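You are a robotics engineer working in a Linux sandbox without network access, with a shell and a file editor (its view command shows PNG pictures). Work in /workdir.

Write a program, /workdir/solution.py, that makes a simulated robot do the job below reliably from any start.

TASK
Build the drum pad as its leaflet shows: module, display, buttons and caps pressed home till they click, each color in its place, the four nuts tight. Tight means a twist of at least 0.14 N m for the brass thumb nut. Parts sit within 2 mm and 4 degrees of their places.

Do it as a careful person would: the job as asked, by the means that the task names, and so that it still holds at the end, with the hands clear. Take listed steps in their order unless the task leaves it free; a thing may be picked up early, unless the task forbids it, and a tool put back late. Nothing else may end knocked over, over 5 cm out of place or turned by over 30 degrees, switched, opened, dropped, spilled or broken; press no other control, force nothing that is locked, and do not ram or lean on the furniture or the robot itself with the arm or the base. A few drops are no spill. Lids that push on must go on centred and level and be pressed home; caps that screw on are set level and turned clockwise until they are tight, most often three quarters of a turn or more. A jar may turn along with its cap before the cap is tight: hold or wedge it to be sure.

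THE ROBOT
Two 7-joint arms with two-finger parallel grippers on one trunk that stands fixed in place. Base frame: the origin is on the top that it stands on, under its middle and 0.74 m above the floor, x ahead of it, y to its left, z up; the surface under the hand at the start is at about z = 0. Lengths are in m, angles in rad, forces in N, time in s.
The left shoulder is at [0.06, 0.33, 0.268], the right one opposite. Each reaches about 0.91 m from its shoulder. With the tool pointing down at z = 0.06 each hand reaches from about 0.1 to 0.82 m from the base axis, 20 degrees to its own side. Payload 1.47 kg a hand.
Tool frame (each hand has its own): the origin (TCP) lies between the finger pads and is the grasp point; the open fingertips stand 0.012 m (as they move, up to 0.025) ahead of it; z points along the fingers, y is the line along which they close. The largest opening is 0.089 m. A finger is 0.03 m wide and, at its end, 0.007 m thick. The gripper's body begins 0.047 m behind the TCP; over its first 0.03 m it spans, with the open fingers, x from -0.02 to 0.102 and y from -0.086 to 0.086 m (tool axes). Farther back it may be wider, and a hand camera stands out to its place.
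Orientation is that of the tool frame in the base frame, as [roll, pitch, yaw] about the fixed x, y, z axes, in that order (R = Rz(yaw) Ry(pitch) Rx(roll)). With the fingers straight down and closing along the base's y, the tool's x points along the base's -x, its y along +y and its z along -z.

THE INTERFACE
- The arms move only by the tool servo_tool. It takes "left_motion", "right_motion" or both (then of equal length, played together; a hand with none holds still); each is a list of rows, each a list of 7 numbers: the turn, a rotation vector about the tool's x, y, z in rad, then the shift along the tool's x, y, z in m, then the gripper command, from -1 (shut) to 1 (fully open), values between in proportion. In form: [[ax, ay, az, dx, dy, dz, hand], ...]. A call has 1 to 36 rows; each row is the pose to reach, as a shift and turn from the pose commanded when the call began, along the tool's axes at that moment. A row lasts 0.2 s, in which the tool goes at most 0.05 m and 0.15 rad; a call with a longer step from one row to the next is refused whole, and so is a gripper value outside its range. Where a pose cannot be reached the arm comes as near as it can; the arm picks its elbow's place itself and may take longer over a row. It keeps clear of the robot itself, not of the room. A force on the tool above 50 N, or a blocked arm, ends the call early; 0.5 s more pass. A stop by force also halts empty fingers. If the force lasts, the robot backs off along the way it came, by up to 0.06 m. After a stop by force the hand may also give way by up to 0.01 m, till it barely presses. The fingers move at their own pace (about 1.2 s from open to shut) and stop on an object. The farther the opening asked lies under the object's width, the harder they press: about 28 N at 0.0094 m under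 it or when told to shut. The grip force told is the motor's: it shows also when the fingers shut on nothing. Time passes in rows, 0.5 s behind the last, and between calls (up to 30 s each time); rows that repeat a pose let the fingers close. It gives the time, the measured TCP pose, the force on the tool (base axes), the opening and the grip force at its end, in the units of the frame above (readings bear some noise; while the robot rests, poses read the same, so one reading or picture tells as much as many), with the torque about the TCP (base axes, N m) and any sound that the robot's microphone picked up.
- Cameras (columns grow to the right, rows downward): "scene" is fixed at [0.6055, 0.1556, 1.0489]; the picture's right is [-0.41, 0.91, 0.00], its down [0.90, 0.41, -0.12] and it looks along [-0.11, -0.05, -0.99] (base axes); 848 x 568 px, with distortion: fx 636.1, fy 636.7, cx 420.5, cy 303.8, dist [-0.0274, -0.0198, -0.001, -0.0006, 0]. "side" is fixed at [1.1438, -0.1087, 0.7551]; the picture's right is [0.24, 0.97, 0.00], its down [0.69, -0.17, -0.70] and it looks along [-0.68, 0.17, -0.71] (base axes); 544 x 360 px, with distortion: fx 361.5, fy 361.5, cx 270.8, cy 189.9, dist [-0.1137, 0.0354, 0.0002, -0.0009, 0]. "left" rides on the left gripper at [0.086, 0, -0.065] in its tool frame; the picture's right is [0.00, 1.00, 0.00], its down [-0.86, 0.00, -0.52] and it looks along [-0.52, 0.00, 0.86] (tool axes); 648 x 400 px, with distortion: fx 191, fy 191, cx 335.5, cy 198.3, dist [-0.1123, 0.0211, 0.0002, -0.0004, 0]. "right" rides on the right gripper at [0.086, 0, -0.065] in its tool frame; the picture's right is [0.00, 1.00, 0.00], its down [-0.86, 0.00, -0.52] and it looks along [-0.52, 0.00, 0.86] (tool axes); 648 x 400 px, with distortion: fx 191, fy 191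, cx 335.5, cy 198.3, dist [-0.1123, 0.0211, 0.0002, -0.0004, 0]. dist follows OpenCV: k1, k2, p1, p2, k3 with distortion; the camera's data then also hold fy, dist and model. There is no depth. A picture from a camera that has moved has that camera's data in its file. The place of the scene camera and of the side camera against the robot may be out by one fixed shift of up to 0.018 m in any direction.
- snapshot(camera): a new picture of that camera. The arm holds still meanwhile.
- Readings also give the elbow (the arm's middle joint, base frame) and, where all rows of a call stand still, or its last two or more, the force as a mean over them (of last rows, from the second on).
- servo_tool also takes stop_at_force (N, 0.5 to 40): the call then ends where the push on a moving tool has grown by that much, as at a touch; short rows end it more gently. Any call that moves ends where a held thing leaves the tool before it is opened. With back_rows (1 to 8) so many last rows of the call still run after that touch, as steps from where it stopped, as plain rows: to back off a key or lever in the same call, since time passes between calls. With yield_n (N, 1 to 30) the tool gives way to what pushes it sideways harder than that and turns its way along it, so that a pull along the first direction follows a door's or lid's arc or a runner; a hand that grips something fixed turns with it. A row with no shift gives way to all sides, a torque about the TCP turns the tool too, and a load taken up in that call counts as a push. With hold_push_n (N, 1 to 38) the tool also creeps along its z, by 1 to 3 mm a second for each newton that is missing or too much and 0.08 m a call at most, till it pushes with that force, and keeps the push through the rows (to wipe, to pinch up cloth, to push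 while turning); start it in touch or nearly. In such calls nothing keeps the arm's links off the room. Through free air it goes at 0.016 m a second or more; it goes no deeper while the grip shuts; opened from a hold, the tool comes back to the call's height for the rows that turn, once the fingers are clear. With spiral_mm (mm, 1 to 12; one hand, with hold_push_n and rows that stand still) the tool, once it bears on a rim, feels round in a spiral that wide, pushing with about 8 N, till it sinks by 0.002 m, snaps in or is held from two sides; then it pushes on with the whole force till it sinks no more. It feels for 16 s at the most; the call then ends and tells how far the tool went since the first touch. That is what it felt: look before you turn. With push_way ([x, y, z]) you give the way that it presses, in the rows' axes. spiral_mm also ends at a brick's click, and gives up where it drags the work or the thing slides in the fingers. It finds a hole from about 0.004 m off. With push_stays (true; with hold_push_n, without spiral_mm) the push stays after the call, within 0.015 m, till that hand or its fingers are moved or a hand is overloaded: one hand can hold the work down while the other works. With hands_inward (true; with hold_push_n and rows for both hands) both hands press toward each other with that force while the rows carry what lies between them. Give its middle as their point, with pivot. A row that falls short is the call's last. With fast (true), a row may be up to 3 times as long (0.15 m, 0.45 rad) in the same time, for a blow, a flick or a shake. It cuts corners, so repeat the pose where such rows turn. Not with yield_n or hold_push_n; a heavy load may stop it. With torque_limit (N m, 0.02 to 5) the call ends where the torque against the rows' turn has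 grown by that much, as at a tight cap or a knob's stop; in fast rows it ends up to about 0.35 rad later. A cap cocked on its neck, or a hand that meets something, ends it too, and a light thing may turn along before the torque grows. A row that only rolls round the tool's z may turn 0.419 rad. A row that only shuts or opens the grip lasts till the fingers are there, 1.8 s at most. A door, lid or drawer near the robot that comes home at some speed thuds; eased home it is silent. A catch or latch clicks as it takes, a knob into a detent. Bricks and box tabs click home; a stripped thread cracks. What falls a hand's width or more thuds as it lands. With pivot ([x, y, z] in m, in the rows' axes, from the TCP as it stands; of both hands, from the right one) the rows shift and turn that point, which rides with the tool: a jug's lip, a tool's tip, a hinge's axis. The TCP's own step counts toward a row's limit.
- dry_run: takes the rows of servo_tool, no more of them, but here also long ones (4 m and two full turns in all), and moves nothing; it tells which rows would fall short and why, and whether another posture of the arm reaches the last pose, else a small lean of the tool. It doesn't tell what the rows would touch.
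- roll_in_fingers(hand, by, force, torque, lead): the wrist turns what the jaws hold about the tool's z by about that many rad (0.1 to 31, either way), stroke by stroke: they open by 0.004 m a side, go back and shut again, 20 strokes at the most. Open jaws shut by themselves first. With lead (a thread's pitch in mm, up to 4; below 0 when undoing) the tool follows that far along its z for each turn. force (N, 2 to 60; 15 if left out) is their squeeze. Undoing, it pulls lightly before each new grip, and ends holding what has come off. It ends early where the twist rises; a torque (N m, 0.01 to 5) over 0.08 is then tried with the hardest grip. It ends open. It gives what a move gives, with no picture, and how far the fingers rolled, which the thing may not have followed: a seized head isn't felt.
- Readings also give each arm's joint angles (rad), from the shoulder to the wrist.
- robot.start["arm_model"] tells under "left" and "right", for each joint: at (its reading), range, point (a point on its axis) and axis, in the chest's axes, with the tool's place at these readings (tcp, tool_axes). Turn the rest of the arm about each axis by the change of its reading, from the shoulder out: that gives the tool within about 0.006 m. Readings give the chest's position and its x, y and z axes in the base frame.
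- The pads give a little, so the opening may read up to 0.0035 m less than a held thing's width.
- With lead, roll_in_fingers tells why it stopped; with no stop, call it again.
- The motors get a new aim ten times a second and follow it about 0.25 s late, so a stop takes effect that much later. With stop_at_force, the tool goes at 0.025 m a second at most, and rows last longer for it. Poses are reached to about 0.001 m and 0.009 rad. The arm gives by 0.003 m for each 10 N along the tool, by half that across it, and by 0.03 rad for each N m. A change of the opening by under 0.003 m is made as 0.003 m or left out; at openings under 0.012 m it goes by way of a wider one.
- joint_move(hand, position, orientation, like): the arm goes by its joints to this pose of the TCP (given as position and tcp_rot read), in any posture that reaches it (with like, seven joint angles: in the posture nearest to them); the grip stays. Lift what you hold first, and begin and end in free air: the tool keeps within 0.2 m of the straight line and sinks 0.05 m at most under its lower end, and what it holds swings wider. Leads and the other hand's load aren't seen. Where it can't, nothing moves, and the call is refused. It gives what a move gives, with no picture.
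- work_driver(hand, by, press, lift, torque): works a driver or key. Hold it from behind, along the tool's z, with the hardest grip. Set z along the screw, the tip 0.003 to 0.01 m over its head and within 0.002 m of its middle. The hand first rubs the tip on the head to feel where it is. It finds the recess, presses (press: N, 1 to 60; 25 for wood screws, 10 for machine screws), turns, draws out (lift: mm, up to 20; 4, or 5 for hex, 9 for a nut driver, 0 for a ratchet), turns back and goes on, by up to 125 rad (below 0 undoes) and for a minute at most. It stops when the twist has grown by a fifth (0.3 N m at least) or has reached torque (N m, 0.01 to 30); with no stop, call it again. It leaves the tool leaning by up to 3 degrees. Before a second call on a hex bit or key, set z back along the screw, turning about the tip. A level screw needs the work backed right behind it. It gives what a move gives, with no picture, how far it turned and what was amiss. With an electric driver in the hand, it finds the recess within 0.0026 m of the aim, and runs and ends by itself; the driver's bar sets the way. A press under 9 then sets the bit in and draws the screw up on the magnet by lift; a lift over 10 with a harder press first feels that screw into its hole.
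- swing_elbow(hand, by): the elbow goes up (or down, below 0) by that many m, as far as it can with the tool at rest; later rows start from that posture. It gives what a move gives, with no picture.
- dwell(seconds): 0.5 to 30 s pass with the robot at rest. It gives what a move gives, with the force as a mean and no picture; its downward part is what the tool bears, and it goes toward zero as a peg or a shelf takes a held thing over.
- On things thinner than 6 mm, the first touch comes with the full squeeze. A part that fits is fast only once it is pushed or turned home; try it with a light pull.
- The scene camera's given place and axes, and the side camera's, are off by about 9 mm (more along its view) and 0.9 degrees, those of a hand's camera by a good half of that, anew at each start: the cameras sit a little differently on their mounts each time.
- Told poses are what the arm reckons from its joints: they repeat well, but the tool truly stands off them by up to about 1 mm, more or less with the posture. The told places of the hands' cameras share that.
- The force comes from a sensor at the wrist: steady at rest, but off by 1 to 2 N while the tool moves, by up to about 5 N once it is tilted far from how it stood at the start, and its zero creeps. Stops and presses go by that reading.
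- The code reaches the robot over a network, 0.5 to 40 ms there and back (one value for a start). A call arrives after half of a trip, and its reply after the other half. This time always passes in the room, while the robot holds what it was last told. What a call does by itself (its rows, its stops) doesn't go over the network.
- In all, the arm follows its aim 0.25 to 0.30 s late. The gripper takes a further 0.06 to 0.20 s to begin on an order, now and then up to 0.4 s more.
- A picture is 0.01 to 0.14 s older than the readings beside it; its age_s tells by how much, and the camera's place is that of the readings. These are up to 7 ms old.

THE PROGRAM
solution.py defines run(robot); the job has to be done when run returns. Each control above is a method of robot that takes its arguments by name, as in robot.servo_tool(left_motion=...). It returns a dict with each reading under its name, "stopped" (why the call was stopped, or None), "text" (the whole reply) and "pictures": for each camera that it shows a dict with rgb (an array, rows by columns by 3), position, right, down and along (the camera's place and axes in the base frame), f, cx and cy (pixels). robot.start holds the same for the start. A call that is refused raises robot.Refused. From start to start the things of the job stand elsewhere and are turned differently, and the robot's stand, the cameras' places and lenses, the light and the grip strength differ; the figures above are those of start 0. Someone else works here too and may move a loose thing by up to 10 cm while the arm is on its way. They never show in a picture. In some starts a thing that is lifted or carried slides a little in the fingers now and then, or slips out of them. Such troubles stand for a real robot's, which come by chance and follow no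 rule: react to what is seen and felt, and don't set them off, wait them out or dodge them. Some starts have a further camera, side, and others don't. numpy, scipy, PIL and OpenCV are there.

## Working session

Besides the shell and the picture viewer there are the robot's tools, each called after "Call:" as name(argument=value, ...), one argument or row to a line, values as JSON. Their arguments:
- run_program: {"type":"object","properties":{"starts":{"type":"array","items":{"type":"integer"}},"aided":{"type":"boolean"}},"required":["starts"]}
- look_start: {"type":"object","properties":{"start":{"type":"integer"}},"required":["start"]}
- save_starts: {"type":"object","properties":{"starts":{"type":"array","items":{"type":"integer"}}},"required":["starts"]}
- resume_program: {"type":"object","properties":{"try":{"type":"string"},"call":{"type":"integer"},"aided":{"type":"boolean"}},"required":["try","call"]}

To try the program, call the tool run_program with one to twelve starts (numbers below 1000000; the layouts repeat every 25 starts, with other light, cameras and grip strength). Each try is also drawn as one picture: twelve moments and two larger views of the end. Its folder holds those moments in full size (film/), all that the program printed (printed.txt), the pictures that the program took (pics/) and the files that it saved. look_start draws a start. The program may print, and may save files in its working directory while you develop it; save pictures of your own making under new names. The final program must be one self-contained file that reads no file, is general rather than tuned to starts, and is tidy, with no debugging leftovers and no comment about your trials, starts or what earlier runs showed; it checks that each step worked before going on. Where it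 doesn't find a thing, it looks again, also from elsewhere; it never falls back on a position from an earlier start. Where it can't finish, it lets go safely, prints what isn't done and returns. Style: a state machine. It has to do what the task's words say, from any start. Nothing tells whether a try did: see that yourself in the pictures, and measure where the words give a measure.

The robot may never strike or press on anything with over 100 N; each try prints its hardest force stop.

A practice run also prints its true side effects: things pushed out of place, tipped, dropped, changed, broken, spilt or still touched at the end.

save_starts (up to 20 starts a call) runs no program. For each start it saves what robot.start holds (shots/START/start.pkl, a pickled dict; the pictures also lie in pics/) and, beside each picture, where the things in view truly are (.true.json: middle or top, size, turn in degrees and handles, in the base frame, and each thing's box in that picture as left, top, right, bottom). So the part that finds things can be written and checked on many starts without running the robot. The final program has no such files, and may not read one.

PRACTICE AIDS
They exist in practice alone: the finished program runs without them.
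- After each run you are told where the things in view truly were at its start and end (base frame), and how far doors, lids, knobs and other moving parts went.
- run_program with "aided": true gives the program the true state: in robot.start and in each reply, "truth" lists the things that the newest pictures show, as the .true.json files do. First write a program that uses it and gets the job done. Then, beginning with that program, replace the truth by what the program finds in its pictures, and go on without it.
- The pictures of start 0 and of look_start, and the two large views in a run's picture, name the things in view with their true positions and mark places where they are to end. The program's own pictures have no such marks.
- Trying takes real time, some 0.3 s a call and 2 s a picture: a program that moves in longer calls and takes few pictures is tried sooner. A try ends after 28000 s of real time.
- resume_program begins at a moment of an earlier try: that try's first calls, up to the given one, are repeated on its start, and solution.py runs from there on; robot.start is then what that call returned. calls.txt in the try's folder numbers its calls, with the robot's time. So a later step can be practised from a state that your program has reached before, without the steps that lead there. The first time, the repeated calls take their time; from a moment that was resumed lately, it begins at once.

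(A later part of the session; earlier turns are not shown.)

```bash
cd /workdir && cat src/a_geometry.py src/b_kit.py
```

```text
"""Builds the drum pad kit in the order of its leaflet.

The hand cameras are calibrated on the kit itself. Every part is found by fitting its shape to
the pictures, stood upright if it lies, taken from above and fitted to its seat under force
control. A state machine (class Job) drives the work and checks each step before the next.
"""
import contextlib
import copy
import functools
import itertools

import cv2
import numpy as np
from scipy import ndimage
from scipy.spatial.transform import Rotation

# ------------------------------------------------------------------------------------------------
# Geometry
# ------------------------------------------------------------------------------------------------

MM = 0.001
DEG = np.pi / 180
UP = np.array([0.0, 0.0, 1.0])
FLIP = np.diag([1.0, -1.0, -1.0])


def turn(vector):
    return cv2.Rodrigues(np.asarray(vector, float))[0]


def turn_vector(matrix):
    return Rotation.from_matrix(matrix).as_rotvec()


def unit(vector):
    return vector / (np.linalg.norm(vector, axis=-1, keepdims=True) + 1e-12)


def wrap(angle):
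    return (angle + np.pi) % (2 * np.pi) - np.pi


def heading(vector):
    return np.arctan2(vector[..., 1], vector[..., 0])


def level(angle):
    return np.stack([np.cos(angle), np.sin(angle), 0.0 * angle], -1)


def apart(a, b):
    """Level distance between points."""
    return np.linalg.norm(np.subtract(a, b)[..., :2], axis=-1)


def pointing(yaw, lean=0.0, roll=0.0):
    """Tool axes with the fingers down, the camera's side toward yaw and raised by lean."""
    angles = np.stack(np.broadcast_arrays(yaw, -lean, roll), -1)
    return Rotation.from_euler("ZYX", angles).as_matrix() @ FLIP


def pointing_angles(axes):
    yaw, pitch, roll = Rotation.from_matrix(axes @ FLIP).as_euler("ZYX").T
    return yaw, -pitch, roll


def combinations(*choices):
    """One array for each list of choices; together they run through all combinations."""
    return [grid.ravel() for grid in np.meshgrid(*choices, indexing="ij")]


def upper_hull(values):
    """The lowest arch that lies on or above all the values."""
    left, here, right = np.ogrid[(slice(len(values)),) * 3]
    share = (here - left) / np.maximum(right - left, 1)
    chords = values[left] + share * (values[right] - values[left])
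    return np.where((left <= here) & (here <= right), chords, -np.inf).max((0, 2))


class Pose:
    """A place p and axes R. Called with points in its own frame, it gives them in the parent's."""

    def __init__(self, p=(0, 0, 0), R=np.eye(3)):
        self.p, self.R = np.array(p, float), np.array(R, float)

    @staticmethod
    def flat(p, yaw):
        return Pose(p, turn(UP * yaw))

    def __call__(self, points):
        return np.asarray(points, float) @ self.R.T + self.p

    def __mul__(self, other):
        return Pose(self(other.p), self.R @ other.R)

    def local(self, points):
        return (np.asarray(points, float) - self.p) @ self.R

    def inverse(self):
        return Pose(-self.p @ self.R, self.R.T)

    def shifted(self, by):
        return Pose(self.p + by, self.R)

    def raised(self, by):
        return self.shifted(UP * by)

    def at_height(self, z):
        return self.raised(z - self.p[2])

    def nudged(self, step):
        """Shifted by step[:3] and turned about its origin by step[3:], in the parent's axes."""
        return Pose(self.p + step[:3], turn(step[3:]) @ self.R)

    def step_to(self, other):
        return np.r_[other.p - self.p, turn_vector(other.R @ self.R.T)]

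    def near(self, other, distance, angle):
        step = self.step_to(other)
        return np.linalg.norm(step[:3]) < distance and np.linalg.norm(step[3:]) < angle

    @property
    def yaw(self):
        return heading(self.R[:, 0])

    @property
    def axis(self):
        return self.R[:, 2]

    @property
    def tilt(self):
        return float(np.arccos(np.clip(self.R[2, 2], -1, 1)))


class Poses:
    """Many poses at once."""

    def __init__(self, p, R):
        self.p, self.R = np.array(p, float), np.array(R, float)

    @staticmethod
    def of(*poses):
        return Poses([pose.p for pose in poses], [pose.R for pose in poses])

    def __len__(self):
        return len(self.p)

    def __getitem__(self, index):
        return (Poses if self.p[index].ndim > 1 else Pose)(self.p[index], self.R[index])

    def __call__(self, points):
        return points @ self.R.transpose(0, 2, 1) + self.p[:, None]

    def __mul__(self, pose):
        return Poses(self.p + self.R @ pose.p, self.R @ pose.R)

    def raised(self, by):
        return Poses(self.p + np.multiply.outer(by, UP), self.R)


def ring(u, v, z, radius, count):
    """Samples of a level circle given in mm: rows of a point (m) and the tangent there."""
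    a = (np.arange(count) + 0.5) * 2 * np.pi / count
    points = np.c_[u + radius * np.cos(a), v + radius * np.sin(a), np.full(count, z)]
    return np.c_[points * MM, -np.sin(a), np.cos(a), np.zeros(count)]


def around(radius, count):
    """The origin, then points on a level circle about it whose radius is given in mm."""
    return np.r_[[np.zeros(3)], ring(0, 0, 0, radius, count)[:, :3]]


def line(start, end, count):
    """Samples of a straight edge given in mm, in the form of ring()."""
    start, end = np.array(start, float), np.array(end, float)
    share = (np.arange(count)[:, None] + 1) / (count + 1)
    return np.c_[(start + share * (end - start)) * MM, np.tile(unit(end - start), (count, 1))]


def frame(u, v, z, width, depth, across, along):
    """Samples of a level rectangle given in mm, in the form of ring()."""
    corners = [(u + i * width / 2, v + j * depth / 2, z)
               for i, j in ((-1, -1), (1, -1), (1, 1), (-1, 1))]
    return np.vstack([line(corners[k], corners[(k + 1) % 4], (across, along)[k % 2])
                      for k in range(4)])


def placed(edges, pose):
    return np.c_[pose(edges[:, :3]), edges[:, 3:] @ pose.R.T]


def box_points(low, high, spacing):
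    """Points on the faces of a box."""
    ticks = [np.linspace(a, b, max(2, int(np.ceil(abs(b - a) / spacing)) + 1))
             for a, b in zip(low, high)]
    grid = np.stack(np.meshgrid(*ticks, indexing="ij"), -1).reshape(-1, 3)
    return grid[(np.isclose(grid, low) | np.isclose(grid, high)).any(1)]


def box_rims(low, high):
    """Samples of a box's edges given in mm: rows like ring()'s, each with the way outward."""
    corners = np.array(list(itertools.product(*zip(low, high))), float)
    rims = np.vstack([line(a, b, int(np.abs(a - b).sum() / 4))
                      for a, b in itertools.combinations(corners, 2) if (a != b).sum() == 1])
    return np.c_[rims, np.sign(rims[:, :3] - corners.mean(0) * MM) * (1 - rims[:, 3:].round())]


def least_squares(residuals, count, firmness, noise, rounds=4):
    """Robust Gauss-Newton from zero. firmness(x) gives further residuals, which are trusted."""
    x = np.zeros(count)
    for _ in range(rounds):
        r, prior = residuals(x), firmness(x)
        steps = x + 1e-5 * np.eye(count)
        slope = np.stack([residuals(s) - r for s in steps], 1) / 1e-5
        hold = np.stack([firmness(s) - prior for s in steps], 1) / 1e-5
        weight = 1 / (1 + (r / noise) ** 2)
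        normal = slope.T @ (slope * weight[:, None]) + hold.T @ hold + 1e-3 * np.eye(count)
        x = x - np.linalg.solve(normal, slope.T @ (r * weight) + hold.T @ prior)
    return x


# ------------------------------------------------------------------------------------------------
# The kit. Its frames have u to the right and v upward in the leaflet's view from above.
# ------------------------------------------------------------------------------------------------

MAT = 9 * MM
BUTTON_HOLES = [(u, v) for v in (-8, -50) for u in (-72, -24, 24, 72)]
SHAFTS = [(u, 52) for u in (-72, -38, 38, 72)]
STUDS = [(-100, -72), (100, 72), (100, -72), (-100, 72)]
PINS = [(-48, -29), (48, -29), (78, 19)]


def is_purple(rgb):
    r, g, b = np.moveaxis(rgb, -1, 0)
    return ((b > 1.07 * g + 4) & (r > 1.05 * g + 3) & (b > 0.9 * r)).astype(np.float32)


def is_green(rgb):
    r, g, b = np.moveaxis(rgb, -1, 0)
    return ((g > 1.25 * r + 4) & (g > 1.1 * b + 4)).astype(np.float32)


def is_grey(rgb):
    g = rgb[..., 1]
    return ((np.ptp(rgb, axis=-1) < 0.27 * g + 8) * np.where(g < 135, 1, 0.6)).astype(np.float32)


def block(u, v, width, depth, low, high):
    """A box given in mm, as its lowest and its highest corner."""
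    return np.array([(u - width / 2, v - depth / 2, low),
                     (u + width / 2, v + depth / 2, high)]) * MM


def reverse(edges):
    return edges * [1, 1, 1, -1, -1, -1]


def riser(spacing, length):
    return [block(side * spacing, 0, 10, length, 0, 23) for side in (-1, 1)] + [
        block(0, 0, 2 * spacing, 14, 0, 16)]


class Panel:
    """One of the three large things. Its origin is the middle of its top, which rests at rest."""

    def __init__(self, size, rest, tint, face, edges, blocks, stand=()):
        self.size, self.rest, self.tint = np.array(size) * MM, rest * MM, tint
        self.face, self.edges = np.vstack(face)[:, :3], np.vstack(edges)
        self.blocks, self.stand = blocks, stand

    def covers(self, pose, points, margin=0.0):
        return (np.abs(pose.local(points)[..., :2]) < self.size / 2 + margin).all(-1)


PANELS = {
    "case": Panel(
        (220, 164), 49, is_purple, [frame(0, 0, 0, 195, 140, 6, 5)],
        [frame(0, 0, 0, 219.7, 163.6, 18, 14), frame(0, 0, 0, 212.1, 156, 14, 10),
         frame(0, 0, -30.6, 148.9, 99.4, 14, 10)] + [ring(u, v, -28, 4.6, 8) for u, v in PINS],
        [block(0, 0, 220, 164, -40, -31)] + [block(u, v, 6, 6, -40, 15) for u, v in STUDS]
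        + [block(u, v, 11, 11, -40, 0) for u, v in STUDS]
        + [block(u, 0, 4, 164, -40, 0) for u in (-108, 108)]
        + [block(0, v, 220, 4, -40, 0) for v in (-80, 80)]),
    "board": Panel(
        (180, 132), 25, is_green, [frame(0, 0, 0, 165, 70, 6, 3), frame(0, -10, 0, 90, 40, 3, 1)],
        [frame(0, 0, 0, 179.4, 131.4, 16, 12)] + [ring(u, v, 0, 2.5, 6) for u, v in PINS]
        + [frame(u + side, v, 0, 6.6, 10.6, 1, 2) for u, v in BUTTON_HOLES for side in (-5, 5)],
        [block(0, 0, 180, 132, -2, 0), block(0, 16, 20, 20, 0, 16), block(-54, 19, 36, 8, 0, 9),
         block(0, 52, 20, 8, 0, 11.6)] + [block(u, v, 13, 13, 0, 8) for u, v in SHAFTS]
        + [block(u, v, 6, 6, 0, 42) for u, v in SHAFTS], riser(55, 96)),
    "plate": Panel(
        (220, 164), 27, is_grey,
        [frame(0, 0, 0, 195, 150, 6, 5), frame(0, 0, 0, 100, 55, 4, 0)],
        [frame(0, 0, 0, 219.6, 163.6, 16, 12), ring(0, 52, 0, 16.6, 20)]
        + [ring(u, v, 0, 12.1, 14) for u, v in BUTTON_HOLES]
        + [ring(u, v, 0, 4.7, 6) for u, v in SHAFTS],
        [block(0, 0, 220, 164, -4, 0)], riser(48, 122)),
}
MAT_BLOCK = block(0, -35.5, 856, 307, 0, 9)
LEAFLET = np.array([(-211, 0, 2), (211, 0, 2), (211, 146, 268), (-211, 146, 268)])
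LEAFLET_EDGES = np.vstack([line(LEAFLET[k - 1], LEAFLET[k], 20) for k in range(4)])
LEAFLET_BLOCKS = [block(0, 146, 422, 292 * (1 - k / 14), 0, 268 * (k + 1) / 14) for k in range(14)]


class Shape:
    """A small part, about its middle: drums (radius, from, to) and a box in mm, and marks on its
    two ends. Seen from outside, every edge has the part's own colour on its left.

    The box shows edges of its own only if the shape is boxy.
    """

    def __init__(self, height, drums, top=(), bottom=(), box=None, bevel=0, holes=(), boxy=False):
        self.height, self.box, self.holes, self.boxy = height * MM, box, holes, boxy
        down = np.r_[0, 0, self.height / 2, np.zeros(6)]
        skin = [ring(0, 0, z, r, int(r * 2.5))[:, :3] for radius, low, high in drums
                for z in np.linspace(low, high, int((high - low) / 3) + 2) for r in (radius, 4)]
        self.skin = np.vstack(skin + ([box_points(*np.array(box) * MM, 3 * MM)] if box else []))
        self.skin -= down[:3]
        drums = [(radius, max(low, bevel), min(high, height - bevel))
                 for radius, low, high in drums]
        self.drums = (np.reshape(drums, (-1, 3)) - [0, height / 2, height / 2]) * MM
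        self.top, self.bottom = (np.reshape(marks, (-1, 6)) - down[:6] for marks in (top, bottom))
        rims = [(ring(0, 0, z, radius, int(radius * 1.8)), way * UP)
                for radius, *ends in drums for z, way in zip(ends, (-1, 1))]
        self.rims = np.vstack([box_rims(*box) if boxy else np.zeros((0, 9))] + [
            np.c_[rim, np.cross(rim[:, 3:], UP) + way] for rim, way in rims]) - down

    def edges(self, eye):
        """The edges that show from eye, in the part's frame, and which of them part two colours."""
        rows = [self.rims]
        for radius, low, high in self.drums:
            half = np.arccos(min(1, radius / np.hypot(*eye[:2])))
            count = int((high - low) / (3.5 * MM) * np.hypot(*unit(eye)[:2]) + 0.5)
            for share in (-1, -0.5, -0.17, 0.17, 0.5, 1) if self.holes else (-1, 1):
                out = level(heading(eye) + share * half)
                rows += [[np.r_[radius * out + UP * z, UP, out]]
                         for z in low + (high - low) * (np.arange(count) + 0.5) / max(count, 1)]
        points, tangents, outward = np.hsplit(np.vstack(rows), 3)
        rays = (points + 0.2 * MM * outward - eye)[:, None]
        shown, bold = self.free(eye, rays, 1), self.free(eye, rays, 9)
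        sense = np.sign((np.cross(tangents, eye - points) * outward).sum(1, keepdims=True))
        marks = np.vstack([self.top[unit(eye - self.top[:, :3])[:, 2] > 0.2],
                           self.bottom[unit(eye - self.bottom[:, :3])[:, 2] < -0.2]])
        return (np.vstack([np.c_[points, tangents * sense][shown], marks]),
                np.r_[bold[shown], np.ones(len(marks), bool)])

    def free(self, eye, rays, limit):
        """Which rays from eye miss the part, up to limit times their length."""
        enter, leave = np.sort((self.drums[:, 1:] - eye[2]) / (rays[..., 2:] + 1e-12), axis=2).T
        nearest = (-(rays[..., :2] @ eye[:2]) / ((rays[..., :2] ** 2).sum(2) + 1e-12)).T
        share = np.clip(nearest, enter, np.minimum(leave, limit)).T
        gap = np.linalg.norm(eye[:2] + share[..., None] * rays[..., :2], axis=2)
        missed = ((gap > self.drums[:, 0]) | (enter.T > limit)).all(1)
        if self.boxy:
            faces = (np.array(self.box) * MM - UP * self.height / 2 - eye) / (rays + 1e-12)
            missed &= faces.min(1).max(1) > faces.max(1).min(1, initial=limit)
        return missed

    def depth(self, axes):
        """How far it reaches below its middle when turned so."""
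        return -float((self.skin @ axes[2]).min())


SHAPES = {
    "button": Shape(38.5, [(11.6, 0, 26.5), (14.4, 26.5, 30.8), (11.1, 30.8, 38.5)], bevel=0.7),
    "cap": Shape(17.6, [(9.2, 0, 17.6)], bottom=ring(0, 0, 0, 3.3, 8), bevel=0.9, holes=(-1,)),
    "nut": Shape(13, [(6.2, 0, 3.8), (9.8, 3.8, 13)], reverse(ring(0, 0, 13, 2.7, 6)),
                 ring(0, 0, 0, 2.7, 6), bevel=0.1, holes=(-1, 1)),
    "display": Shape(20, [(14.8, 9.2, 18.4)], reverse(np.vstack([
        ring(0, 0, 20.1, 13.5, 16)[np.r_[:10, 14:16]], frame(0, -10.5, 20.7, 9.6, 5.5, 5, 4)])),
        box=[(-13, -7, 0), (13, 7, 20)]),
    "module": Shape(14, [], np.vstack([
        frame(0, 0, 11.1, 46.1, 20.1, 12, 4), reverse(frame(4, 0, 12, 9, 9, 3, 3)),
        reverse(frame(-18.6, 0, 14.1, 8, 8, 3, 3)[:9])]), box=[(-23, -10, 0), (23, 10, 12)]),
}
# How these two show when overturned, in blue and black, and the tilts and rolls they then rest at.
OVERTURNED = {
    "display": (Shape(20, [(14.8, 9, 19.5)], box=[(-12, -6.2, 0), (12, 6.2, 9)], boxy=True),
                [(46, 0), (180, 0), (90, 0), (90, 45), (90, 90), (90, 135)]),
    "module": (Shape(14, [], box=[(-23, -10, 0), (23, 10, 12)], boxy=True),
               [(90, 0), (90, 90), (180, 0)]),
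}
# Their pieces, as points on them, and whether each is blue.
PIECES = {
    "display": [(box_points(*block(0, 0, 23, 11, 0, 9), 1), False),
                (np.vstack([ring(0, 0, z, 14.4, 16)[:, :3] for z in (9.2, 19.5)]), True),
                (ring(0, 0, 20, 13.2, 16)[:, :3], False)],
    "module": [(box_points(*block(0, 0, 45, 19, 0, 9.5), 1), False),
               (box_points(*block(0, 0, 45, 19, 9.5, 11), 1), True)],
}
KINDS = {"red": ("button", "cap"), "green": ("button", "cap"), "white": ("button",),
         "blue": ("button", "cap", "module"), "yellow": ("button", "cap"), "brass": ("nut",),
         "slate": ("display",)}


class Fit:
    """How a kind of part is held and fitted, in mm and N.

    width is what the fingers span on a band around the height waist, and neck what they span when
    they hold it for fitting, with their tips at the height tips. foot is its seat's height above
    the table. It meets its seat entry above that, and has found its way in if the force probe
    takes it below mouth.
    """

    def __init__(self, width, waist, band, neck, tips, foot, entry, mouth, probe):
        self.width, self.waist, self.band = width * MM, waist * MM, band * MM
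        self.neck, self.tips = neck * MM, tips * MM
        self.foot, self.entry, self.mouth = foot * MM, entry * MM, mouth * MM
        self.probe = probe


FITS = {"board": Fit(20, 10, 16, 20, 5, 23, 7, 3, 8),
        "module": Fit(20, 6, 9, 20, 4, 25, 9.5, 7, 20),
        "display": Fit(30, 13, 7.5, 30, 10, 31, 6.5, 4, 14),
        "plate": Fit(24, 2, 4, 24, 0, 49, 18, 5.5, 8),
        "nut": Fit(19.4, 8.4, 9, 19.4, 3.5, 53, 11, 8, 8),
        "button": Fit(28.8, 28.6, 4, 22.2, 31.8, 26, 27, 6, 12),
        "cap": Fit(18.4, 8.8, 9, 18.4, 6, 55, 12, 8, 12)}


class Step:
    """A step of the leaflet: what is fitted, and its place in the case's frame."""

    def __init__(self, kind, colour=None, at=(0, 0)):
        self.kind, self.colour, self.at = kind, colour, at
        top = ({"board": 25 * MM, "plate": 53 * MM}[kind] if kind in PANELS
               else FITS[kind].foot + SHAPES[kind].height / 2)
        self.place = Pose((at[0] * MM, at[1] * MM, top - PANELS["case"].rest))

    def __str__(self):
        return f"the {self.colour} {self.kind} at {self.at}" if self.colour else f"the {self.kind}"


ROW = ("red", "yellow", "green", "blue")
STEPS = ([Step("board"), Step("module", "blue", (-54, 19)), Step("display", "slate", (0, 52)),
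          Step("plate")] + [Step("nut", "brass", at) for at in STUDS]
         + [Step("button", *s) for s in zip(ROW + ("white", "white", "red", "blue"), BUTTON_HOLES)]
         + [Step("cap", *s) for s in zip(ROW, SHAFTS)])


# ------------------------------------------------------------------------------------------------
# The hand
# ------------------------------------------------------------------------------------------------

FULL_OPENING = 0.089
PAD = 15 * MM
MOUNT = Pose((0.0863, 0, -0.065), np.array([[0, 1, 0], [-0.85574, 0, -0.5174],
                                            [-0.5174, 0, 0.85574]]).T)
MOUNT_SPREAD = np.array([0.005, 0.005, 0.005, 0.01, 0.01, 0.01, 0.001])
FINGERTIPS = np.vstack([edge for side in (-1, 1) for edge in (
    line((15, side * 46, 10.8), (15, side * 51.3, 10.8), 2),
    line((15, side * 51.6, 10), (15, side * 51.6, -5), 4),
    line((10, side * 44.35, 10.3), (-15, side * 44.35, 10.3), 4),
    line((-15, side * 44.35, 8), (-15, side * 44.35, -15), 4))])


def tip_lead(opening):
    """How far the fingertips stand ahead of the TCP."""
    return float(np.interp(opening / MM, [0, 20, 30, 45, 60, 75, 89],
                           [24.4, 25.4, 25.1, 23.5, 21, 17.3, 12.5])) * MM


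def hand_boxes(opening):
    """The hand as boxes in the tool frame: pads, fingers, links, palm, camera, body and wrist."""
    inner, tip = opening / 2 / MM, tip_lead(opening) / MM
    halves = [((-15, inner, tip - 19), (15, inner + 6.5, tip)),
              ((-16, inner, tip - 40), (16, inner + 12, tip - 19)),
              ((-18, inner, -47), (18, inner + 34, tip - 44))]
    boxes = [((x0, side * y0, z0), (x1, side * y1, z1))
             for (x0, y0, z0), (x1, y1, z1) in halves for side in (-1, 1)]
    boxes += [((-21, -66 - inner / 2, -80), (21, 66 + inner / 2, -47)),
              ((66, -22, -95), (103, 22, -47)),
              ((-38, -60, -150), (38, 60, -80))]
    return np.array(boxes) * MM


@functools.lru_cache(64)
def hand_skin(opening):
    """Points on the hand. All but the pads have a margin around them."""
    margins = np.array([0, 0, 1, 1, 3, 3, 3, 3, 3]) * MM
    spacings = np.array([5, 5, 8, 8, 12, 12, 15, 13, 22]) * MM
    boxes = zip(hand_boxes(opening), margins, spacings)
    return np.vstack([box_points(low - margin, high + margin, spacing)
                      for (low, high), margin, spacing in boxes])
```

```bash
cd /workdir && cat src/c_view.py src/d_arm.py
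```

```text
# ------------------------------------------------------------------------------------------------
# Pictures
# ------------------------------------------------------------------------------------------------

class View:
    """A picture with its camera. A hand camera's place follows from the tool's and its mount."""

    def __init__(self, picture, arm=None):
        self.rgb = np.asarray(picture["rgb"], np.float32)
        self.focus = np.array([picture["f"], picture.get("fy", picture["f"])])
        self.middle = np.array([picture["cx"], picture["cy"]])
        self.lens = np.array(picture.get("dist", np.zeros(5)), float)
        self.told = Pose(picture["position"],
                         np.stack([picture[k] for k in ("right", "down", "along")], 1))
        self.arm, self.reading = arm, arm.reading if arm else None
        self.boxes = hand_boxes(arm.opening)[:7] if arm else []
        self.tints = self.shade = self.fields = None
        self.mask_hand()

    def mask_hand(self):
        clear = np.ones(self.rgb.shape[:2], np.uint8)
        for low, high in self.boxes:
            corners = self.project(self.tool(box_points(low, high, 0.02)))
            cv2.fillConvexPoly(clear, cv2.convexHull(corners.astype(np.int32)), 0)
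        self.clear = cv2.erode(clear, np.ones((5, 5)), borderValue=0)

    @property
    def tool(self):
        return self.reading.shifted(self.arm.bias)

    def in_tool_frame(self):
        view = copy.copy(self)
        view.reading = Pose(-self.arm.bias)
        return view

    def hide(self, points):
        """Leaves out what these points cover."""
        pixels = self.project(points).astype(np.int32)
        cv2.fillConvexPoly(self.clear, cv2.convexHull(pixels), 0)
        self.clear = cv2.erode(self.clear, np.ones((3, 3)))

    @property
    def camera(self):
        return self.tool * self.arm.mount if self.arm else self.told

    def project(self, points, camera=None):
        local = (camera or self.camera).local(points)
        flat = local[..., :2] / np.maximum(local[..., 2:], 1e-3)
        flat = flat / np.maximum(np.linalg.norm(flat, axis=-1, keepdims=True) / 3, 1)
        return self._distort(flat) * self.focus + self.middle

    def _distort(self, flat):
        k1, k2, p1, p2, k3 = self.lens
        x, y = flat[..., 0], flat[..., 1]
        r2 = x * x + y * y
        gain = 1 + r2 * (k1 + r2 * (k2 + r2 * k3))
        return np.stack([x * gain + 2 * p1 * x * y + p2 * (r2 + 2 * x * x),
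                         y * gain + 2 * p2 * x * y + p1 * (r2 + 2 * y * y)], -1)

    def sample(self, pixels, layer=None):
        """Values of the picture, or of a layer of its size, at pixels of any shape."""
        layer = self.rgb if layer is None else layer
        flat = np.asarray(pixels, np.float32).reshape(-1, 2)
        padded = np.resize(flat, (len(flat) // 512 + 1, 512, 2))
        values = cv2.remap(layer, padded, None, cv2.INTER_LINEAR)
        values = values.reshape(-1, *layer.shape[2:])[:len(flat)]
        return values.reshape(np.shape(pixels)[:-1] + layer.shape[2:])

    def tint(self, pixels, colour):
        """How much these pixels have that colour, from 0 to 1."""
        return self.sample(pixels, self.tints[colour]) / np.float32(255)

    def sees(self, points):
        """Whether points lie in the useful part of the picture and not behind the hand."""
        ahead = unit(self.camera.local(points))[..., 2] > 0.52
        return ahead & (self.sample(self.project(points), self.clear) > 0)

    def trace(self, edges, reach, masked=True):
        """For edge samples, the nearby picture edge: its pixel, the normal, whether it's found."""
        points = edges[:, :3]
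        pixels = self.project(points)
        along = unit(self.project(points + edges[:, 3:] * 1e-4) - pixels)
        normal = along[:, ::-1] * [1, -1]
        steps = np.arange(-reach - 1, reach + 1.01, 0.5)
        comb = pixels[:, None] + steps[:, None] * normal[:, None]
        profile = sum(self.sample(comb + k * along[:, None]) for k in (-1, 0, 1)) / 3
        slope = np.linalg.norm(profile[:, 2:] - profile[:, :-2], axis=2)
        steps = steps[2:-2]
        before, here, after = slope[:, :-2], slope[:, 1:-1], slope[:, 2:]
        merit = here * (here >= before) * (here >= after) * np.exp(-0.5 * (steps / reach) ** 2)
        best = (np.arange(len(points)), merit.argmax(1))
        bend = np.minimum(before[best] - 2 * here[best] + after[best], -1e-3)
        offset = steps[best[1]] + np.clip(0.25 * (before[best] - after[best]) / bend, -0.5, 0.5)
        found = (merit[best] > 3.5) & (self.sees(points) | (not masked))
        return pixels + offset[:, None] * normal, normal, found


def ground_grid(centre, half, cell, z):
    """Points of a level square grid; x grows with the columns and y with the rows."""
    ticks = np.arange(-int(half / cell), int(half / cell) + 1) * cell
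    x, y = np.meshgrid(centre[0] + ticks, centre[1] + ticks)
    return np.stack([x, y, np.full_like(x, z)], -1)


def edge_field(view, grid):
    """Edges of the picture laid onto a grid, as cosine and sine of twice their direction."""
    top = view.sample(view.project(grid))
    top = np.log(cv2.GaussianBlur(top, (0, 0), 0.7) + 25)
    dx, dy = (cv2.Sobel(top, -1, *order, scale=1 / 8) for order in ((1, 0), (0, 1)))
    field = np.stack([(dy * dy - dx * dx).sum(2), -2 * (dx * dy).sum(2)], -1)
    field /= np.linalg.norm(field, axis=2, keepdims=True) + 0.05 ** 2
    seen = cv2.erode(view.sees(grid).astype(np.uint8), np.ones((3, 3)))
    return cv2.GaussianBlur(field * seen[..., None], (0, 0), 0.7)


def search_panel(panel, view, centre, radius, yaws, cell):
    """The level pose at centre's height, within radius and at one of yaws, that suits best."""
    margin = int(np.hypot(*panel.size) / 2 / cell) + 2
    half = (int(radius / cell) + margin + 0.5) * cell
    layers = [(edge_field(view, ground_grid(centre, half, cell, centre[2] + z)),
               panel.edges[np.isclose(panel.edges[:, 2], z)]) for z in np.unique(panel.edges[:, 2])]
    grid = ground_grid(centre, half, cell, centre[2])
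    tint = np.where(view.sees(grid), panel.tint(view.sample(view.project(grid))), 0.3)
    size = len(grid) - 2 * margin

    def gathered(layer, points, pose):
        cells = np.round(pose(points)[:, :2] / cell).astype(int) + margin
        return (layer[row:row + size, column:column + size] for column, row in cells)

    best, best_score = None, -np.inf
    for yaw in yaws:
        pose = Pose.flat((0, 0, 0), yaw)
        score = 0
        for field, edges in layers:
            double = 2 * (np.arctan2(edges[:, 4], edges[:, 3]) + yaw)
            ways = np.c_[np.cos(double), np.sin(double)].astype(np.float32)
            for patch, way in zip(gathered(field, edges[:, :3], pose), ways):
                score = score + patch[..., 0] * way[0] + patch[..., 1] * way[1]
        share = sum(gathered(tint, panel.face, pose)) / len(panel.face)
        score = score / len(panel.edges) * (0.2 + share)
        row, column = np.unravel_index(score.argmax(), score.shape)
        if score[row, column] > best_score:
            best, best_score = Pose.flat(grid[row + margin, column + margin], yaw), score.max()
    return best


def edge_misfit(view, points, traced, camera=None):
    pixels, normal, found = traced
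    return ((view.project(points, camera) - pixels) * normal).sum(1)[found]


LEVEL = np.array([0.02, 0.02, 1e-5, 1e-5, 1e-5, 0.2])
LIFTED = np.array([0.02, 0.02, 0.005, 1e-5, 1e-5, 0.2])
LOOSE = np.array([0.02, 0.02, 0.005, 0.05, 0.05, 0.2])
ADRIFT = np.array([0.03, 0.03, 0.02, 0.2, 0.2, 0.2])


def fit_edges(edges, pose, views, freedom=LEVEL, reaches=(4, 2.5, 1.5, 1.5)):
    """Fits a pose to the pictures' edges. Gives it and the share of seen edges that agree."""
    start = pose
    for reach in reaches:
        traced = [view.trace(placed(edges, pose), reach) for view in views]
        moved = start.step_to(pose)

        def residuals(step):
            points = pose.nudged(step)(edges[:, :3])
            return np.concatenate([edge_misfit(v, points, t) for v, t in zip(views, traced)])

        step = least_squares(residuals, 6, lambda s: (moved + s) / freedom, 0.2 + reach / 5, 3)
        agree = (np.abs(residuals(step)) < 0.8).sum()
        pose = pose.nudged(step)
    seen = sum(view.sees(pose(edges[:, :3])).sum() for view in views)
    return pose, agree / max(seen, 0.25 * len(edges))


def find_panel(name, view, near, radius=0.05):
    """A panel's pose in one close picture and the share of its edges that agree."""
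    panel, fits = PANELS[name], []
    yaws = near.yaw + np.arange(-6, 7, 1.5) * DEG
    for rise in (0, -6 * MM, 6 * MM, -12 * MM, 12 * MM):
        rough = search_panel(panel, view, near.p + UP * rise, radius, yaws, 2 * MM)
        fits.append(fit_edges(panel.edges, rough, [view], LOOSE, (5, 3, 2, 1.5)))
        if fits[-1][1] > 0.8:
            break
    return max(fits, key=lambda fit: fit[1])


def find_held_panel(name, view, near):
    """The pose of a panel that hangs in the fingers, and the share of its edges that agree."""
    fits = []
    for shift in around(3, 6):
        fits.append(fit_edges(PANELS[name].edges, near.shifted(shift), [view], LOOSE,
                              (8, 5, 3, 2, 1.5, 1.2)))
        if fits[-1][1] > 0.8:
            break
    return max(fits, key=lambda fit: fit[1])


def find_fallen_panel(name, views, near):
    """The pose of a panel that may lie askew, and the share of its edges that agree."""
    panel, fits = PANELS[name], []
    yaws = near.yaw + np.add.outer([0, 180], np.arange(-12, 13, 2)) * DEG
    starts = [search_panel(panel, views[0], near.at_height(z).p, 0.04, way, 2.5 * MM)
              for z in (0.02, 0.04, 0.06) for way in yaws]
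    for tilt in np.vstack([around(170, 6), around(400, 8)[1:]]):
        fits += [fit_edges(panel.edges, start.nudged(np.r_[0, 0, 0, tilt]), views, ADRIFT,
                           (12, 8, 5, 3, 2, 1.2)) for start in starts]
        if max(share for _, share in fits) > 0.8:
            break
    return max(fits, key=lambda fit: fit[1])


def adjust(arm, panels, traces, tips, noise):
    """One fit of mount, arm height and panels to traced edges. Gives the panels and the misfit."""
    off = np.r_[MOUNT.step_to(arm.mount), arm.bias[2]]

    def unpack(x):
        return arm.mount.nudged(x[:6]), UP * x[6], {
            name: panels[name].nudged(np.r_[step[:2], 0, 0, 0, step[2]])
            for name, step in zip(panels, x[7:].reshape(-1, 3))}

    def residuals(x):
        mount, rise, poses = unpack(x)
        points = {name: pose(PANELS[name].edges[:, :3]) - rise for name, pose in poses.items()}
        return np.concatenate(
            [edge_misfit(v, points[name], t, v.tool * mount) for v, name, t in traces]
            + [edge_misfit(v, v.tool(FINGERTIPS[:, :3]), t, v.tool * mount) for v, t in tips])

    x = least_squares(residuals, 7 + 3 * len(panels), lambda x: (off + x[:7]) / MOUNT_SPREAD, noise)
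    misfit = np.percentile(np.abs(residuals(x)), 75)
    arm.mount, rise, panels = unpack(x)
    arm.bias = arm.bias + rise
    return panels, misfit


def calibrate(arm, views, shown, panels):
    """Calibrates a hand's camera on its views, of which each shows the named panel well or None."""
    traces, arm.mount, arm.bias = [], MOUNT, np.zeros(3)
    for view, name in zip(views, shown):
        pose, share = find_panel(name, view, panels[name]) if name else (None, 0)
        if share > 0.72:
            traces.append((view, name, view.trace(placed(PANELS[name].edges, pose), 1.5)))
    if len(traces) < 2:
        return panels, np.inf
    panels, misfit = adjust(arm, {name: panels[name] for _, name, _ in traces}, traces, [], 5)
    for reach in (5, 3, 2, 1.5):
        for view in views:
            view.mask_hand()
        traces = [(view, name, view.trace(placed(PANELS[name].edges, pose), reach))
                  for view in views for name, pose in panels.items()]
        tips = [(view, view.trace(placed(FINGERTIPS, view.tool), reach, False)) for view in views]
        panels, misfit = adjust(arm, panels, [t for t in traces if t[2][2].sum() > 20], tips,
                                0.2 + reach / 5)
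    return panels, misfit


# ------------------------------------------------------------------------------------------------
# The arms
# ------------------------------------------------------------------------------------------------

WRIST = np.array([0, 0, -0.25])
BRISK = (0.08, 0.3)
CARRYING = (0.035, 0.25)
STEADY = (0.03, 0.14)
SLOW = (0.005, 0.1)
FEELING = (0.002, 0.1)
ELBOW_HELD = [0, 1, 3, 4, 5, 6]


class Setback(Exception):
    """Something didn't go as it should; the text tells what."""


class FellShort(Setback):
    """An arm couldn't get to where it was sent."""


class Arm:
    """One arm: its readings, the pose last commanded (aim), its kinematics and its moves."""

    def __init__(self, robot, side):
        self.robot, self.side = robot, side
        chest = Pose(robot.start["chest position"], np.transpose(robot.start["chest axes"]))
        model = robot.start["arm_model"][side]
        self.zero, self.limits = np.array(model["at"]), np.array(model["range"])
        self.pivots, self.hinges = chest(model["point"]), unit(model["axis"] @ chest.R.T)
        tool_axes = turn(turn_vector(np.transpose(model["tool_axes"])))
        self.tool = chest * Pose(model["tcp"], tool_axes)
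        self.shoulder, self.senses = self.pivots[0], np.sign(self.hinges[:, 2])
        outward = np.sign(self.shoulder[1]) * 25 * DEG
        self.home = Pose(self.shoulder + 0.27 * level(outward), pointing(outward)).at_height(0.36)
        self.mount, self.bias, self.grip = MOUNT, np.zeros(3), FULL_OPENING
        self.missed, self.clicked, self.leaflet_top = [], False, UP[None]
        self.read(robot.start)
        self.aim = self.pose

    def read(self, reply):
        def value(name):
            return np.array(reply[f"{self.side}_{name}"], float)

        axes = Rotation.from_euler("xyz", value("tcp_rot")).as_matrix()
        self.reading = Pose(value("position"), axes)
        self.joints, self.opening = value("joint angles"), float(value("gripper_width"))
        self.force = value("ft_force")
        self.clicked |= any(sound in str(reply.get("heard")) for sound in ("snap", "click"))
        return reply

    @property
    def pose(self):
        return self.reading.shifted(self.bias)

    @property
    def twist(self):
        """How far the last joint has turned the camera's side to the left."""
        return self.joints[6] * self.senses[6]

    def look(self):
        return View(self.robot.snapshot(camera=self.side)["pictures"][self.side], self)

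    def azimuth(self, point):
        return heading(point - self.shoulder)

    def forward(self, joints):
        """For rows of joint angles: the tool's poses, and a point and the axis of each joint."""
        link, points, axes = Poses(0 * joints[:, :3], [np.eye(3)] * len(joints)), [], []
        for pivot, hinge, angles in zip(self.pivots, self.hinges, (joints - self.zero).T):
            points.append(link.p + link.R @ pivot)
            axes.append(link.R @ hinge)
            turned = link.R @ Rotation.from_rotvec(np.outer(angles, hinge)).as_matrix()
            link = Poses(points[-1] - turned @ pivot, turned)
        return link * self.tool, np.stack(points, 1), np.stack(axes, 1)

    def approach(self, joints, places, axes, free=slice(7)):
        """Joint angles one least step nearer to these tool poses, and how far off they were."""
        reached, points, hinges = self.forward(joints)
        error = np.c_[places - reached.p, turn_vector(axes @ reached.R.transpose(0, 2, 1))]
        slope = np.concatenate([np.cross(hinges, reached.p[:, None] - points), hinges], 2)[:, free]
        step = np.linalg.solve(slope @ slope.transpose(0, 2, 1) + 1e-4 * np.eye(slope.shape[1]),
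                               slope @ error[..., None])[..., 0]
        joints = joints.copy()
        joints[:, free] += step / np.maximum(1, np.abs(step).max(1, keepdims=True) / 0.5)
        return joints, np.abs(error).max(1)

    def spare(self, joints):
        return np.minimum(joints - self.limits[:, 0], self.limits[:, 1] - joints).min(1)

    def gap(self, joints):
        """How far the upper arm, its bulge at the shoulder and the forearm keep off the leaflet."""
        _, points, axes = self.forward(joints)
        share = np.linspace(0, 1, 12)[:, None]

        def link(first, last, share):
            return points[:, [first]] + share * (points[:, [last]] - points[:, [first]])

        inward = -np.sign(self.shoulder[1]) * axes[:, [1]]
        links = [(link(1, 2, share), 0.045),
                 (link(1, 2, 0.565 * share - 0.065) + inward * (0.053 + 0.036 * share),
                  0.044 + 0.031 * share),
                 (link(3, 5, share), 0.065 + 0.04 * ramp(np.abs(joints[:, 4, None, None]), 0.2, 1))]
        gaps = [np.linalg.norm(middle[:, :, None] - self.leaflet_top, axis=3) - radius
                for middle, radius in links]
        return np.min(gaps, (0, 2, 3))

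    def polar(self, tools):
        """The wrist's radius and azimuth about the shoulder, and the tool's angles from there."""
        wrist = tools.p + tools.R @ WRIST
        yaw, lean, roll = pointing_angles(tools.R)
        azimuth = self.azimuth(wrist)
        return np.array([apart(wrist, self.shoulder), azimuth, wrap(yaw - azimuth), lean, roll])

    def postures(self, tools):
        """Joint angles with the elbow high for these poses, and which are in easy reach."""
        _, azimuth, twist, lean, roll = self.polar(tools)
        joints = np.tile([0, 0, 0, 1.6, 0, np.pi - 1.6, 0], (len(tools), 1))
        joints[:, 0], joints[:, 6] = azimuth * self.senses[0], twist * self.senses[6]
        for share in np.minimum(np.arange(15) / 7, 1):
            axes = pointing(azimuth + twist, lean * share, roll * share)
            places = tools.p + (tools.R - axes) @ WRIST
            joints, error = self.approach(joints, places, axes, ELBOW_HELD)
        easy = ((error < MM) & (self.spare(joints) > 0.1) & (joints[:, 1] > -1)
                & (joints[:, 3] > 0.4) & (joints[:, 5] > 0.3))
        for pose in self.missed:
            easy &= (np.linalg.norm(tools.p - pose.p, axis=1) > 0.08) | (
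                (tools.R * pose.R).sum((1, 2)) < 1 + 2 * np.cos(0.3))
        return joints, easy

    def arc(self, goal, ease=0):
        """A way round the shoulder to goal. With ease, the arm is drawn in and righted on it."""
        ends = self.polar(Poses.of(self.aim, goal))
        ends[2, 0] = self.twist + wrap(ends[2, 0] - self.twist)
        share = np.linspace(0, 1, 25)
        radius, azimuth, twist, lean, roll = ends[:, :1] + share * np.diff(ends)
        bow = ease * np.sin(np.pi * share)
        axes = pointing(azimuth + twist, lean * (1 - bow), roll * (1 - bow))
        wrist = self.shoulder + (radius + bow * (0.42 - radius) / 2)[:, None] * level(azimuth)
        places = wrist - axes @ WRIST
        places[:, 2] = self.aim.p[2] + share * (goal.p[2] - self.aim.p[2])
        return Poses(places, axes)

    def play(self, poses, **options):
        """Runs through poses, one a row. True if it was stopped on the way."""
        command = float(np.clip(2 * self.grip / FULL_OPENING - 1, -1, 1))
        for first in range(0, len(poses), 36):
            rows, last = [], np.zeros(3)
            for pose in poses[first:first + 36]:
                vector = turn_vector(self.aim.R.T @ pose.R)
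                last = min(vector, vector - 2 * np.pi * unit(vector),
                           key=lambda v: np.linalg.norm(v - last))
                rows.append([*map(float, last), *map(float, self.aim.local(pose.p)), command])
            if self.heed(self.robot.servo_tool(**{f"{self.side}_motion": rows}, **options), pose):
                return True
        return False

    def go_by_joints(self, joints):
        """In free air, takes the posture nearest to joints that has the tool at its aim."""
        angles = Rotation.from_matrix(self.aim.R).as_euler("xyz")
        reply = self.robot.joint_move(hand=self.side, position=(self.aim.p - self.bias).tolist(),
                                      orientation=angles.tolist(), like=joints.tolist())
        if self.heed(reply, self.aim):
            raise Setback(f"the {self.side} arm was stopped on its way")

    def heed(self, reply, goal):
        """Takes in the reply to a move to goal. True if it was stopped."""
        self.read(reply)
        self.aim = self.pose if reply["stopped"] else goal
        if "left the tool" in str(reply["stopped"]):
            raise Setback("it left the fingers")
        return bool(reply["stopped"])

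    @staticmethod
    def spaced(path, pace):
        """Picks rows from a finely sampled path, evenly and no farther apart than pace allows."""
        steps = np.array([a.step_to(b) for a, b in zip(path, path[1:])])
        lengths = (np.linalg.norm(steps.reshape(-1, 2, 3), axis=2) / pace).max(1) + 1e-9
        gone, rows = np.r_[0, np.cumsum(lengths)], []
        for mark in np.linspace(0, gone[-1], int(np.ceil(gone[-1])) + 1)[1:]:
            k = min(np.searchsorted(gone, mark), len(steps)) - 1
            rows.append(path[k].nudged(steps[k] * (mark - gone[k]) / lengths[k]))
        return rows

    def move(self, goal, pace=STEADY, **options):
        """A short, straight move. True if it was stopped."""
        return self.play(self.spaced([self.aim, goal], pace), **options)

    def lift(self, by):
        return self.move(self.aim.raised(by))

    def lower(self, by, force, pace=FEELING):
        """Goes down by so much, or till it touches with that force. True if it touched."""
        return self.move(self.aim.raised(-by), pace, stop_at_force=force)

    def before_sag(self, rows):
        """How many of the rows can be run before the elbow sinks aside or nears the leaflet."""
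        joints = self.joints[None]
        for count, pose in enumerate(rows):
            for _ in range(2):
                joints, _ = self.approach(joints, pose.p, pose.R)
            if abs(joints[0, 2]) > 0.55 or self.gap(joints)[0] < 0.02:
                return count
        return len(rows)

    def right_elbow(self):
        """With the tool at rest in free air, swings the elbow upright or away from the leaflet."""
        joints, ways, scores = np.tile(self.joints, (2, 1)), [], []
        possible = np.ones(2, bool)
        for swing in np.linspace(self.joints[2], [-0.35, 0.35], 30):
            joints = np.c_[joints[:, :2], swing, joints[:, 3:]]
            for _ in range(2):
                joints, error = self.approach(joints, self.aim.p, self.aim.R, ELBOW_HELD)
            possible &= (error < MM) & (self.spare(joints) > 0.08) | (not ways)
            ways.append(joints)
            score = np.minimum(self.gap(joints), 0.03) - 0.01 * np.abs(swing)
            scores.append(np.where(possible, score, -1))
        last, side = np.unravel_index(np.argmax(scores), np.shape(scores))
        way = np.array(ways)[:last + 1, side]
        while abs(way[-1, 2] - way[0, 2]) > 0.08:
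            astray = np.linalg.norm(self.forward((way + way[0]) / 2)[0].p - self.aim.p, axis=1)
            way = way[max(1, (np.maximum.accumulate(astray) < 6 * MM).sum() - 1):]
            self.go_by_joints(way[0])

    def follow(self, path, goal, pace):
        """Goes up to a path, along it and down to goal, and rights the elbow on it as needed."""
        def rows_of(*leg):
            still = all(pose.near(leg[0], 0.1 * MM, 0.001) for pose in leg)
            return [] if still else self.spaced(leg, pace) + [leg[-1]]

        up, along, down = rows_of(self.aim, path[0]), rows_of(*path), rows_of(path[-1], goal)
        rows, least = up + along + down or [goal], len(up)
        while rows:
            count = self.before_sag(rows)
            if len(rows) == len(down):
                count = len(rows)
            sagging = count < len(rows)
            if sagging:
                count = min(max(count, least), len(rows) - len(down))
            if self.play(rows[:count], fast=pace is not STEADY):
                raise Setback(f"the {self.side} arm was stopped on its way")
            if sagging:
                with contextlib.suppress(self.robot.Refused):
                    self.right_elbow()
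            rows, least = rows[count:], 1
        if not self.pose.near(goal, 2 * MM, 0.015):
            self.play([goal] * 2)
        if not self.pose.near(goal, 2 * MM, 0.015) and self.pose.near(goal, 15 * MM, 0.1):
            self.aim = self.pose
            self.move(goal)
        if not self.pose.near(goal, 3 * MM, 0.03):
            self.aim = self.pose
            self.missed.append(goal)
            raise FellShort(f"the {self.side} arm fell short")

    def settle(self, goal, distance=0.45 * MM, angle=0.012):
        """Sinks a little, and takes out what the readings show it to be off the line above goal."""
        for _ in range(3):
            step = self.pose.step_to(goal)
            step[3:] *= np.linalg.norm(step[3:]) > angle
            if np.linalg.norm(step[:2]) < distance and not step[3:].any():
                break
            self.move(self.aim.nudged(np.r_[0.7 * step[:2], -MM, 0.7 * step[3:]]))

    def open_to(self, opening):
        self.grip = opening
        self.play([self.aim])

    def press(self, forces, floor):
        """Presses down in stages, giving way sideways, till it clicks or the tool is at floor.

        forces(z) is the most that it may press with at the height z. It ends without load.
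        """
        zero = self.force
        self.lower(self.pose.p[2] - floor, 4, (0.003, 0.1))
        for _ in range(30):
            push, z = self.force - zero, self.pose.p[2]
            if self.clicked or push[2] > forces(z) - 1 or z < floor:
                break
            depth = np.clip((forces(z) - push[2]) / 3.5, 0.7, 3.5)
            self.move(self.aim.shifted(np.r_[push[:2] / 7, -depth] * MM))
        self.move(self.pose)

    def roll_to(self, twist, step=0.41, **options):
        """Turns about the tool's axis till the last joint stands at twist. True if stopped."""
        angles = np.linspace(0, self.twist - twist, int(abs(self.twist - twist) / step) + 2)[1:]
        return self.play([self.aim * Pose.flat((0, 0, 0), a) for a in angles], **options)

    def unwind(self):
        """In free air, brings the joints back to the usual posture if they have left it."""
        joints = self.postures(Poses.of(self.pose))[0][0]
        if np.abs(joints - self.joints).max() > 1.3:
            self.go_by_joints(joints)
```

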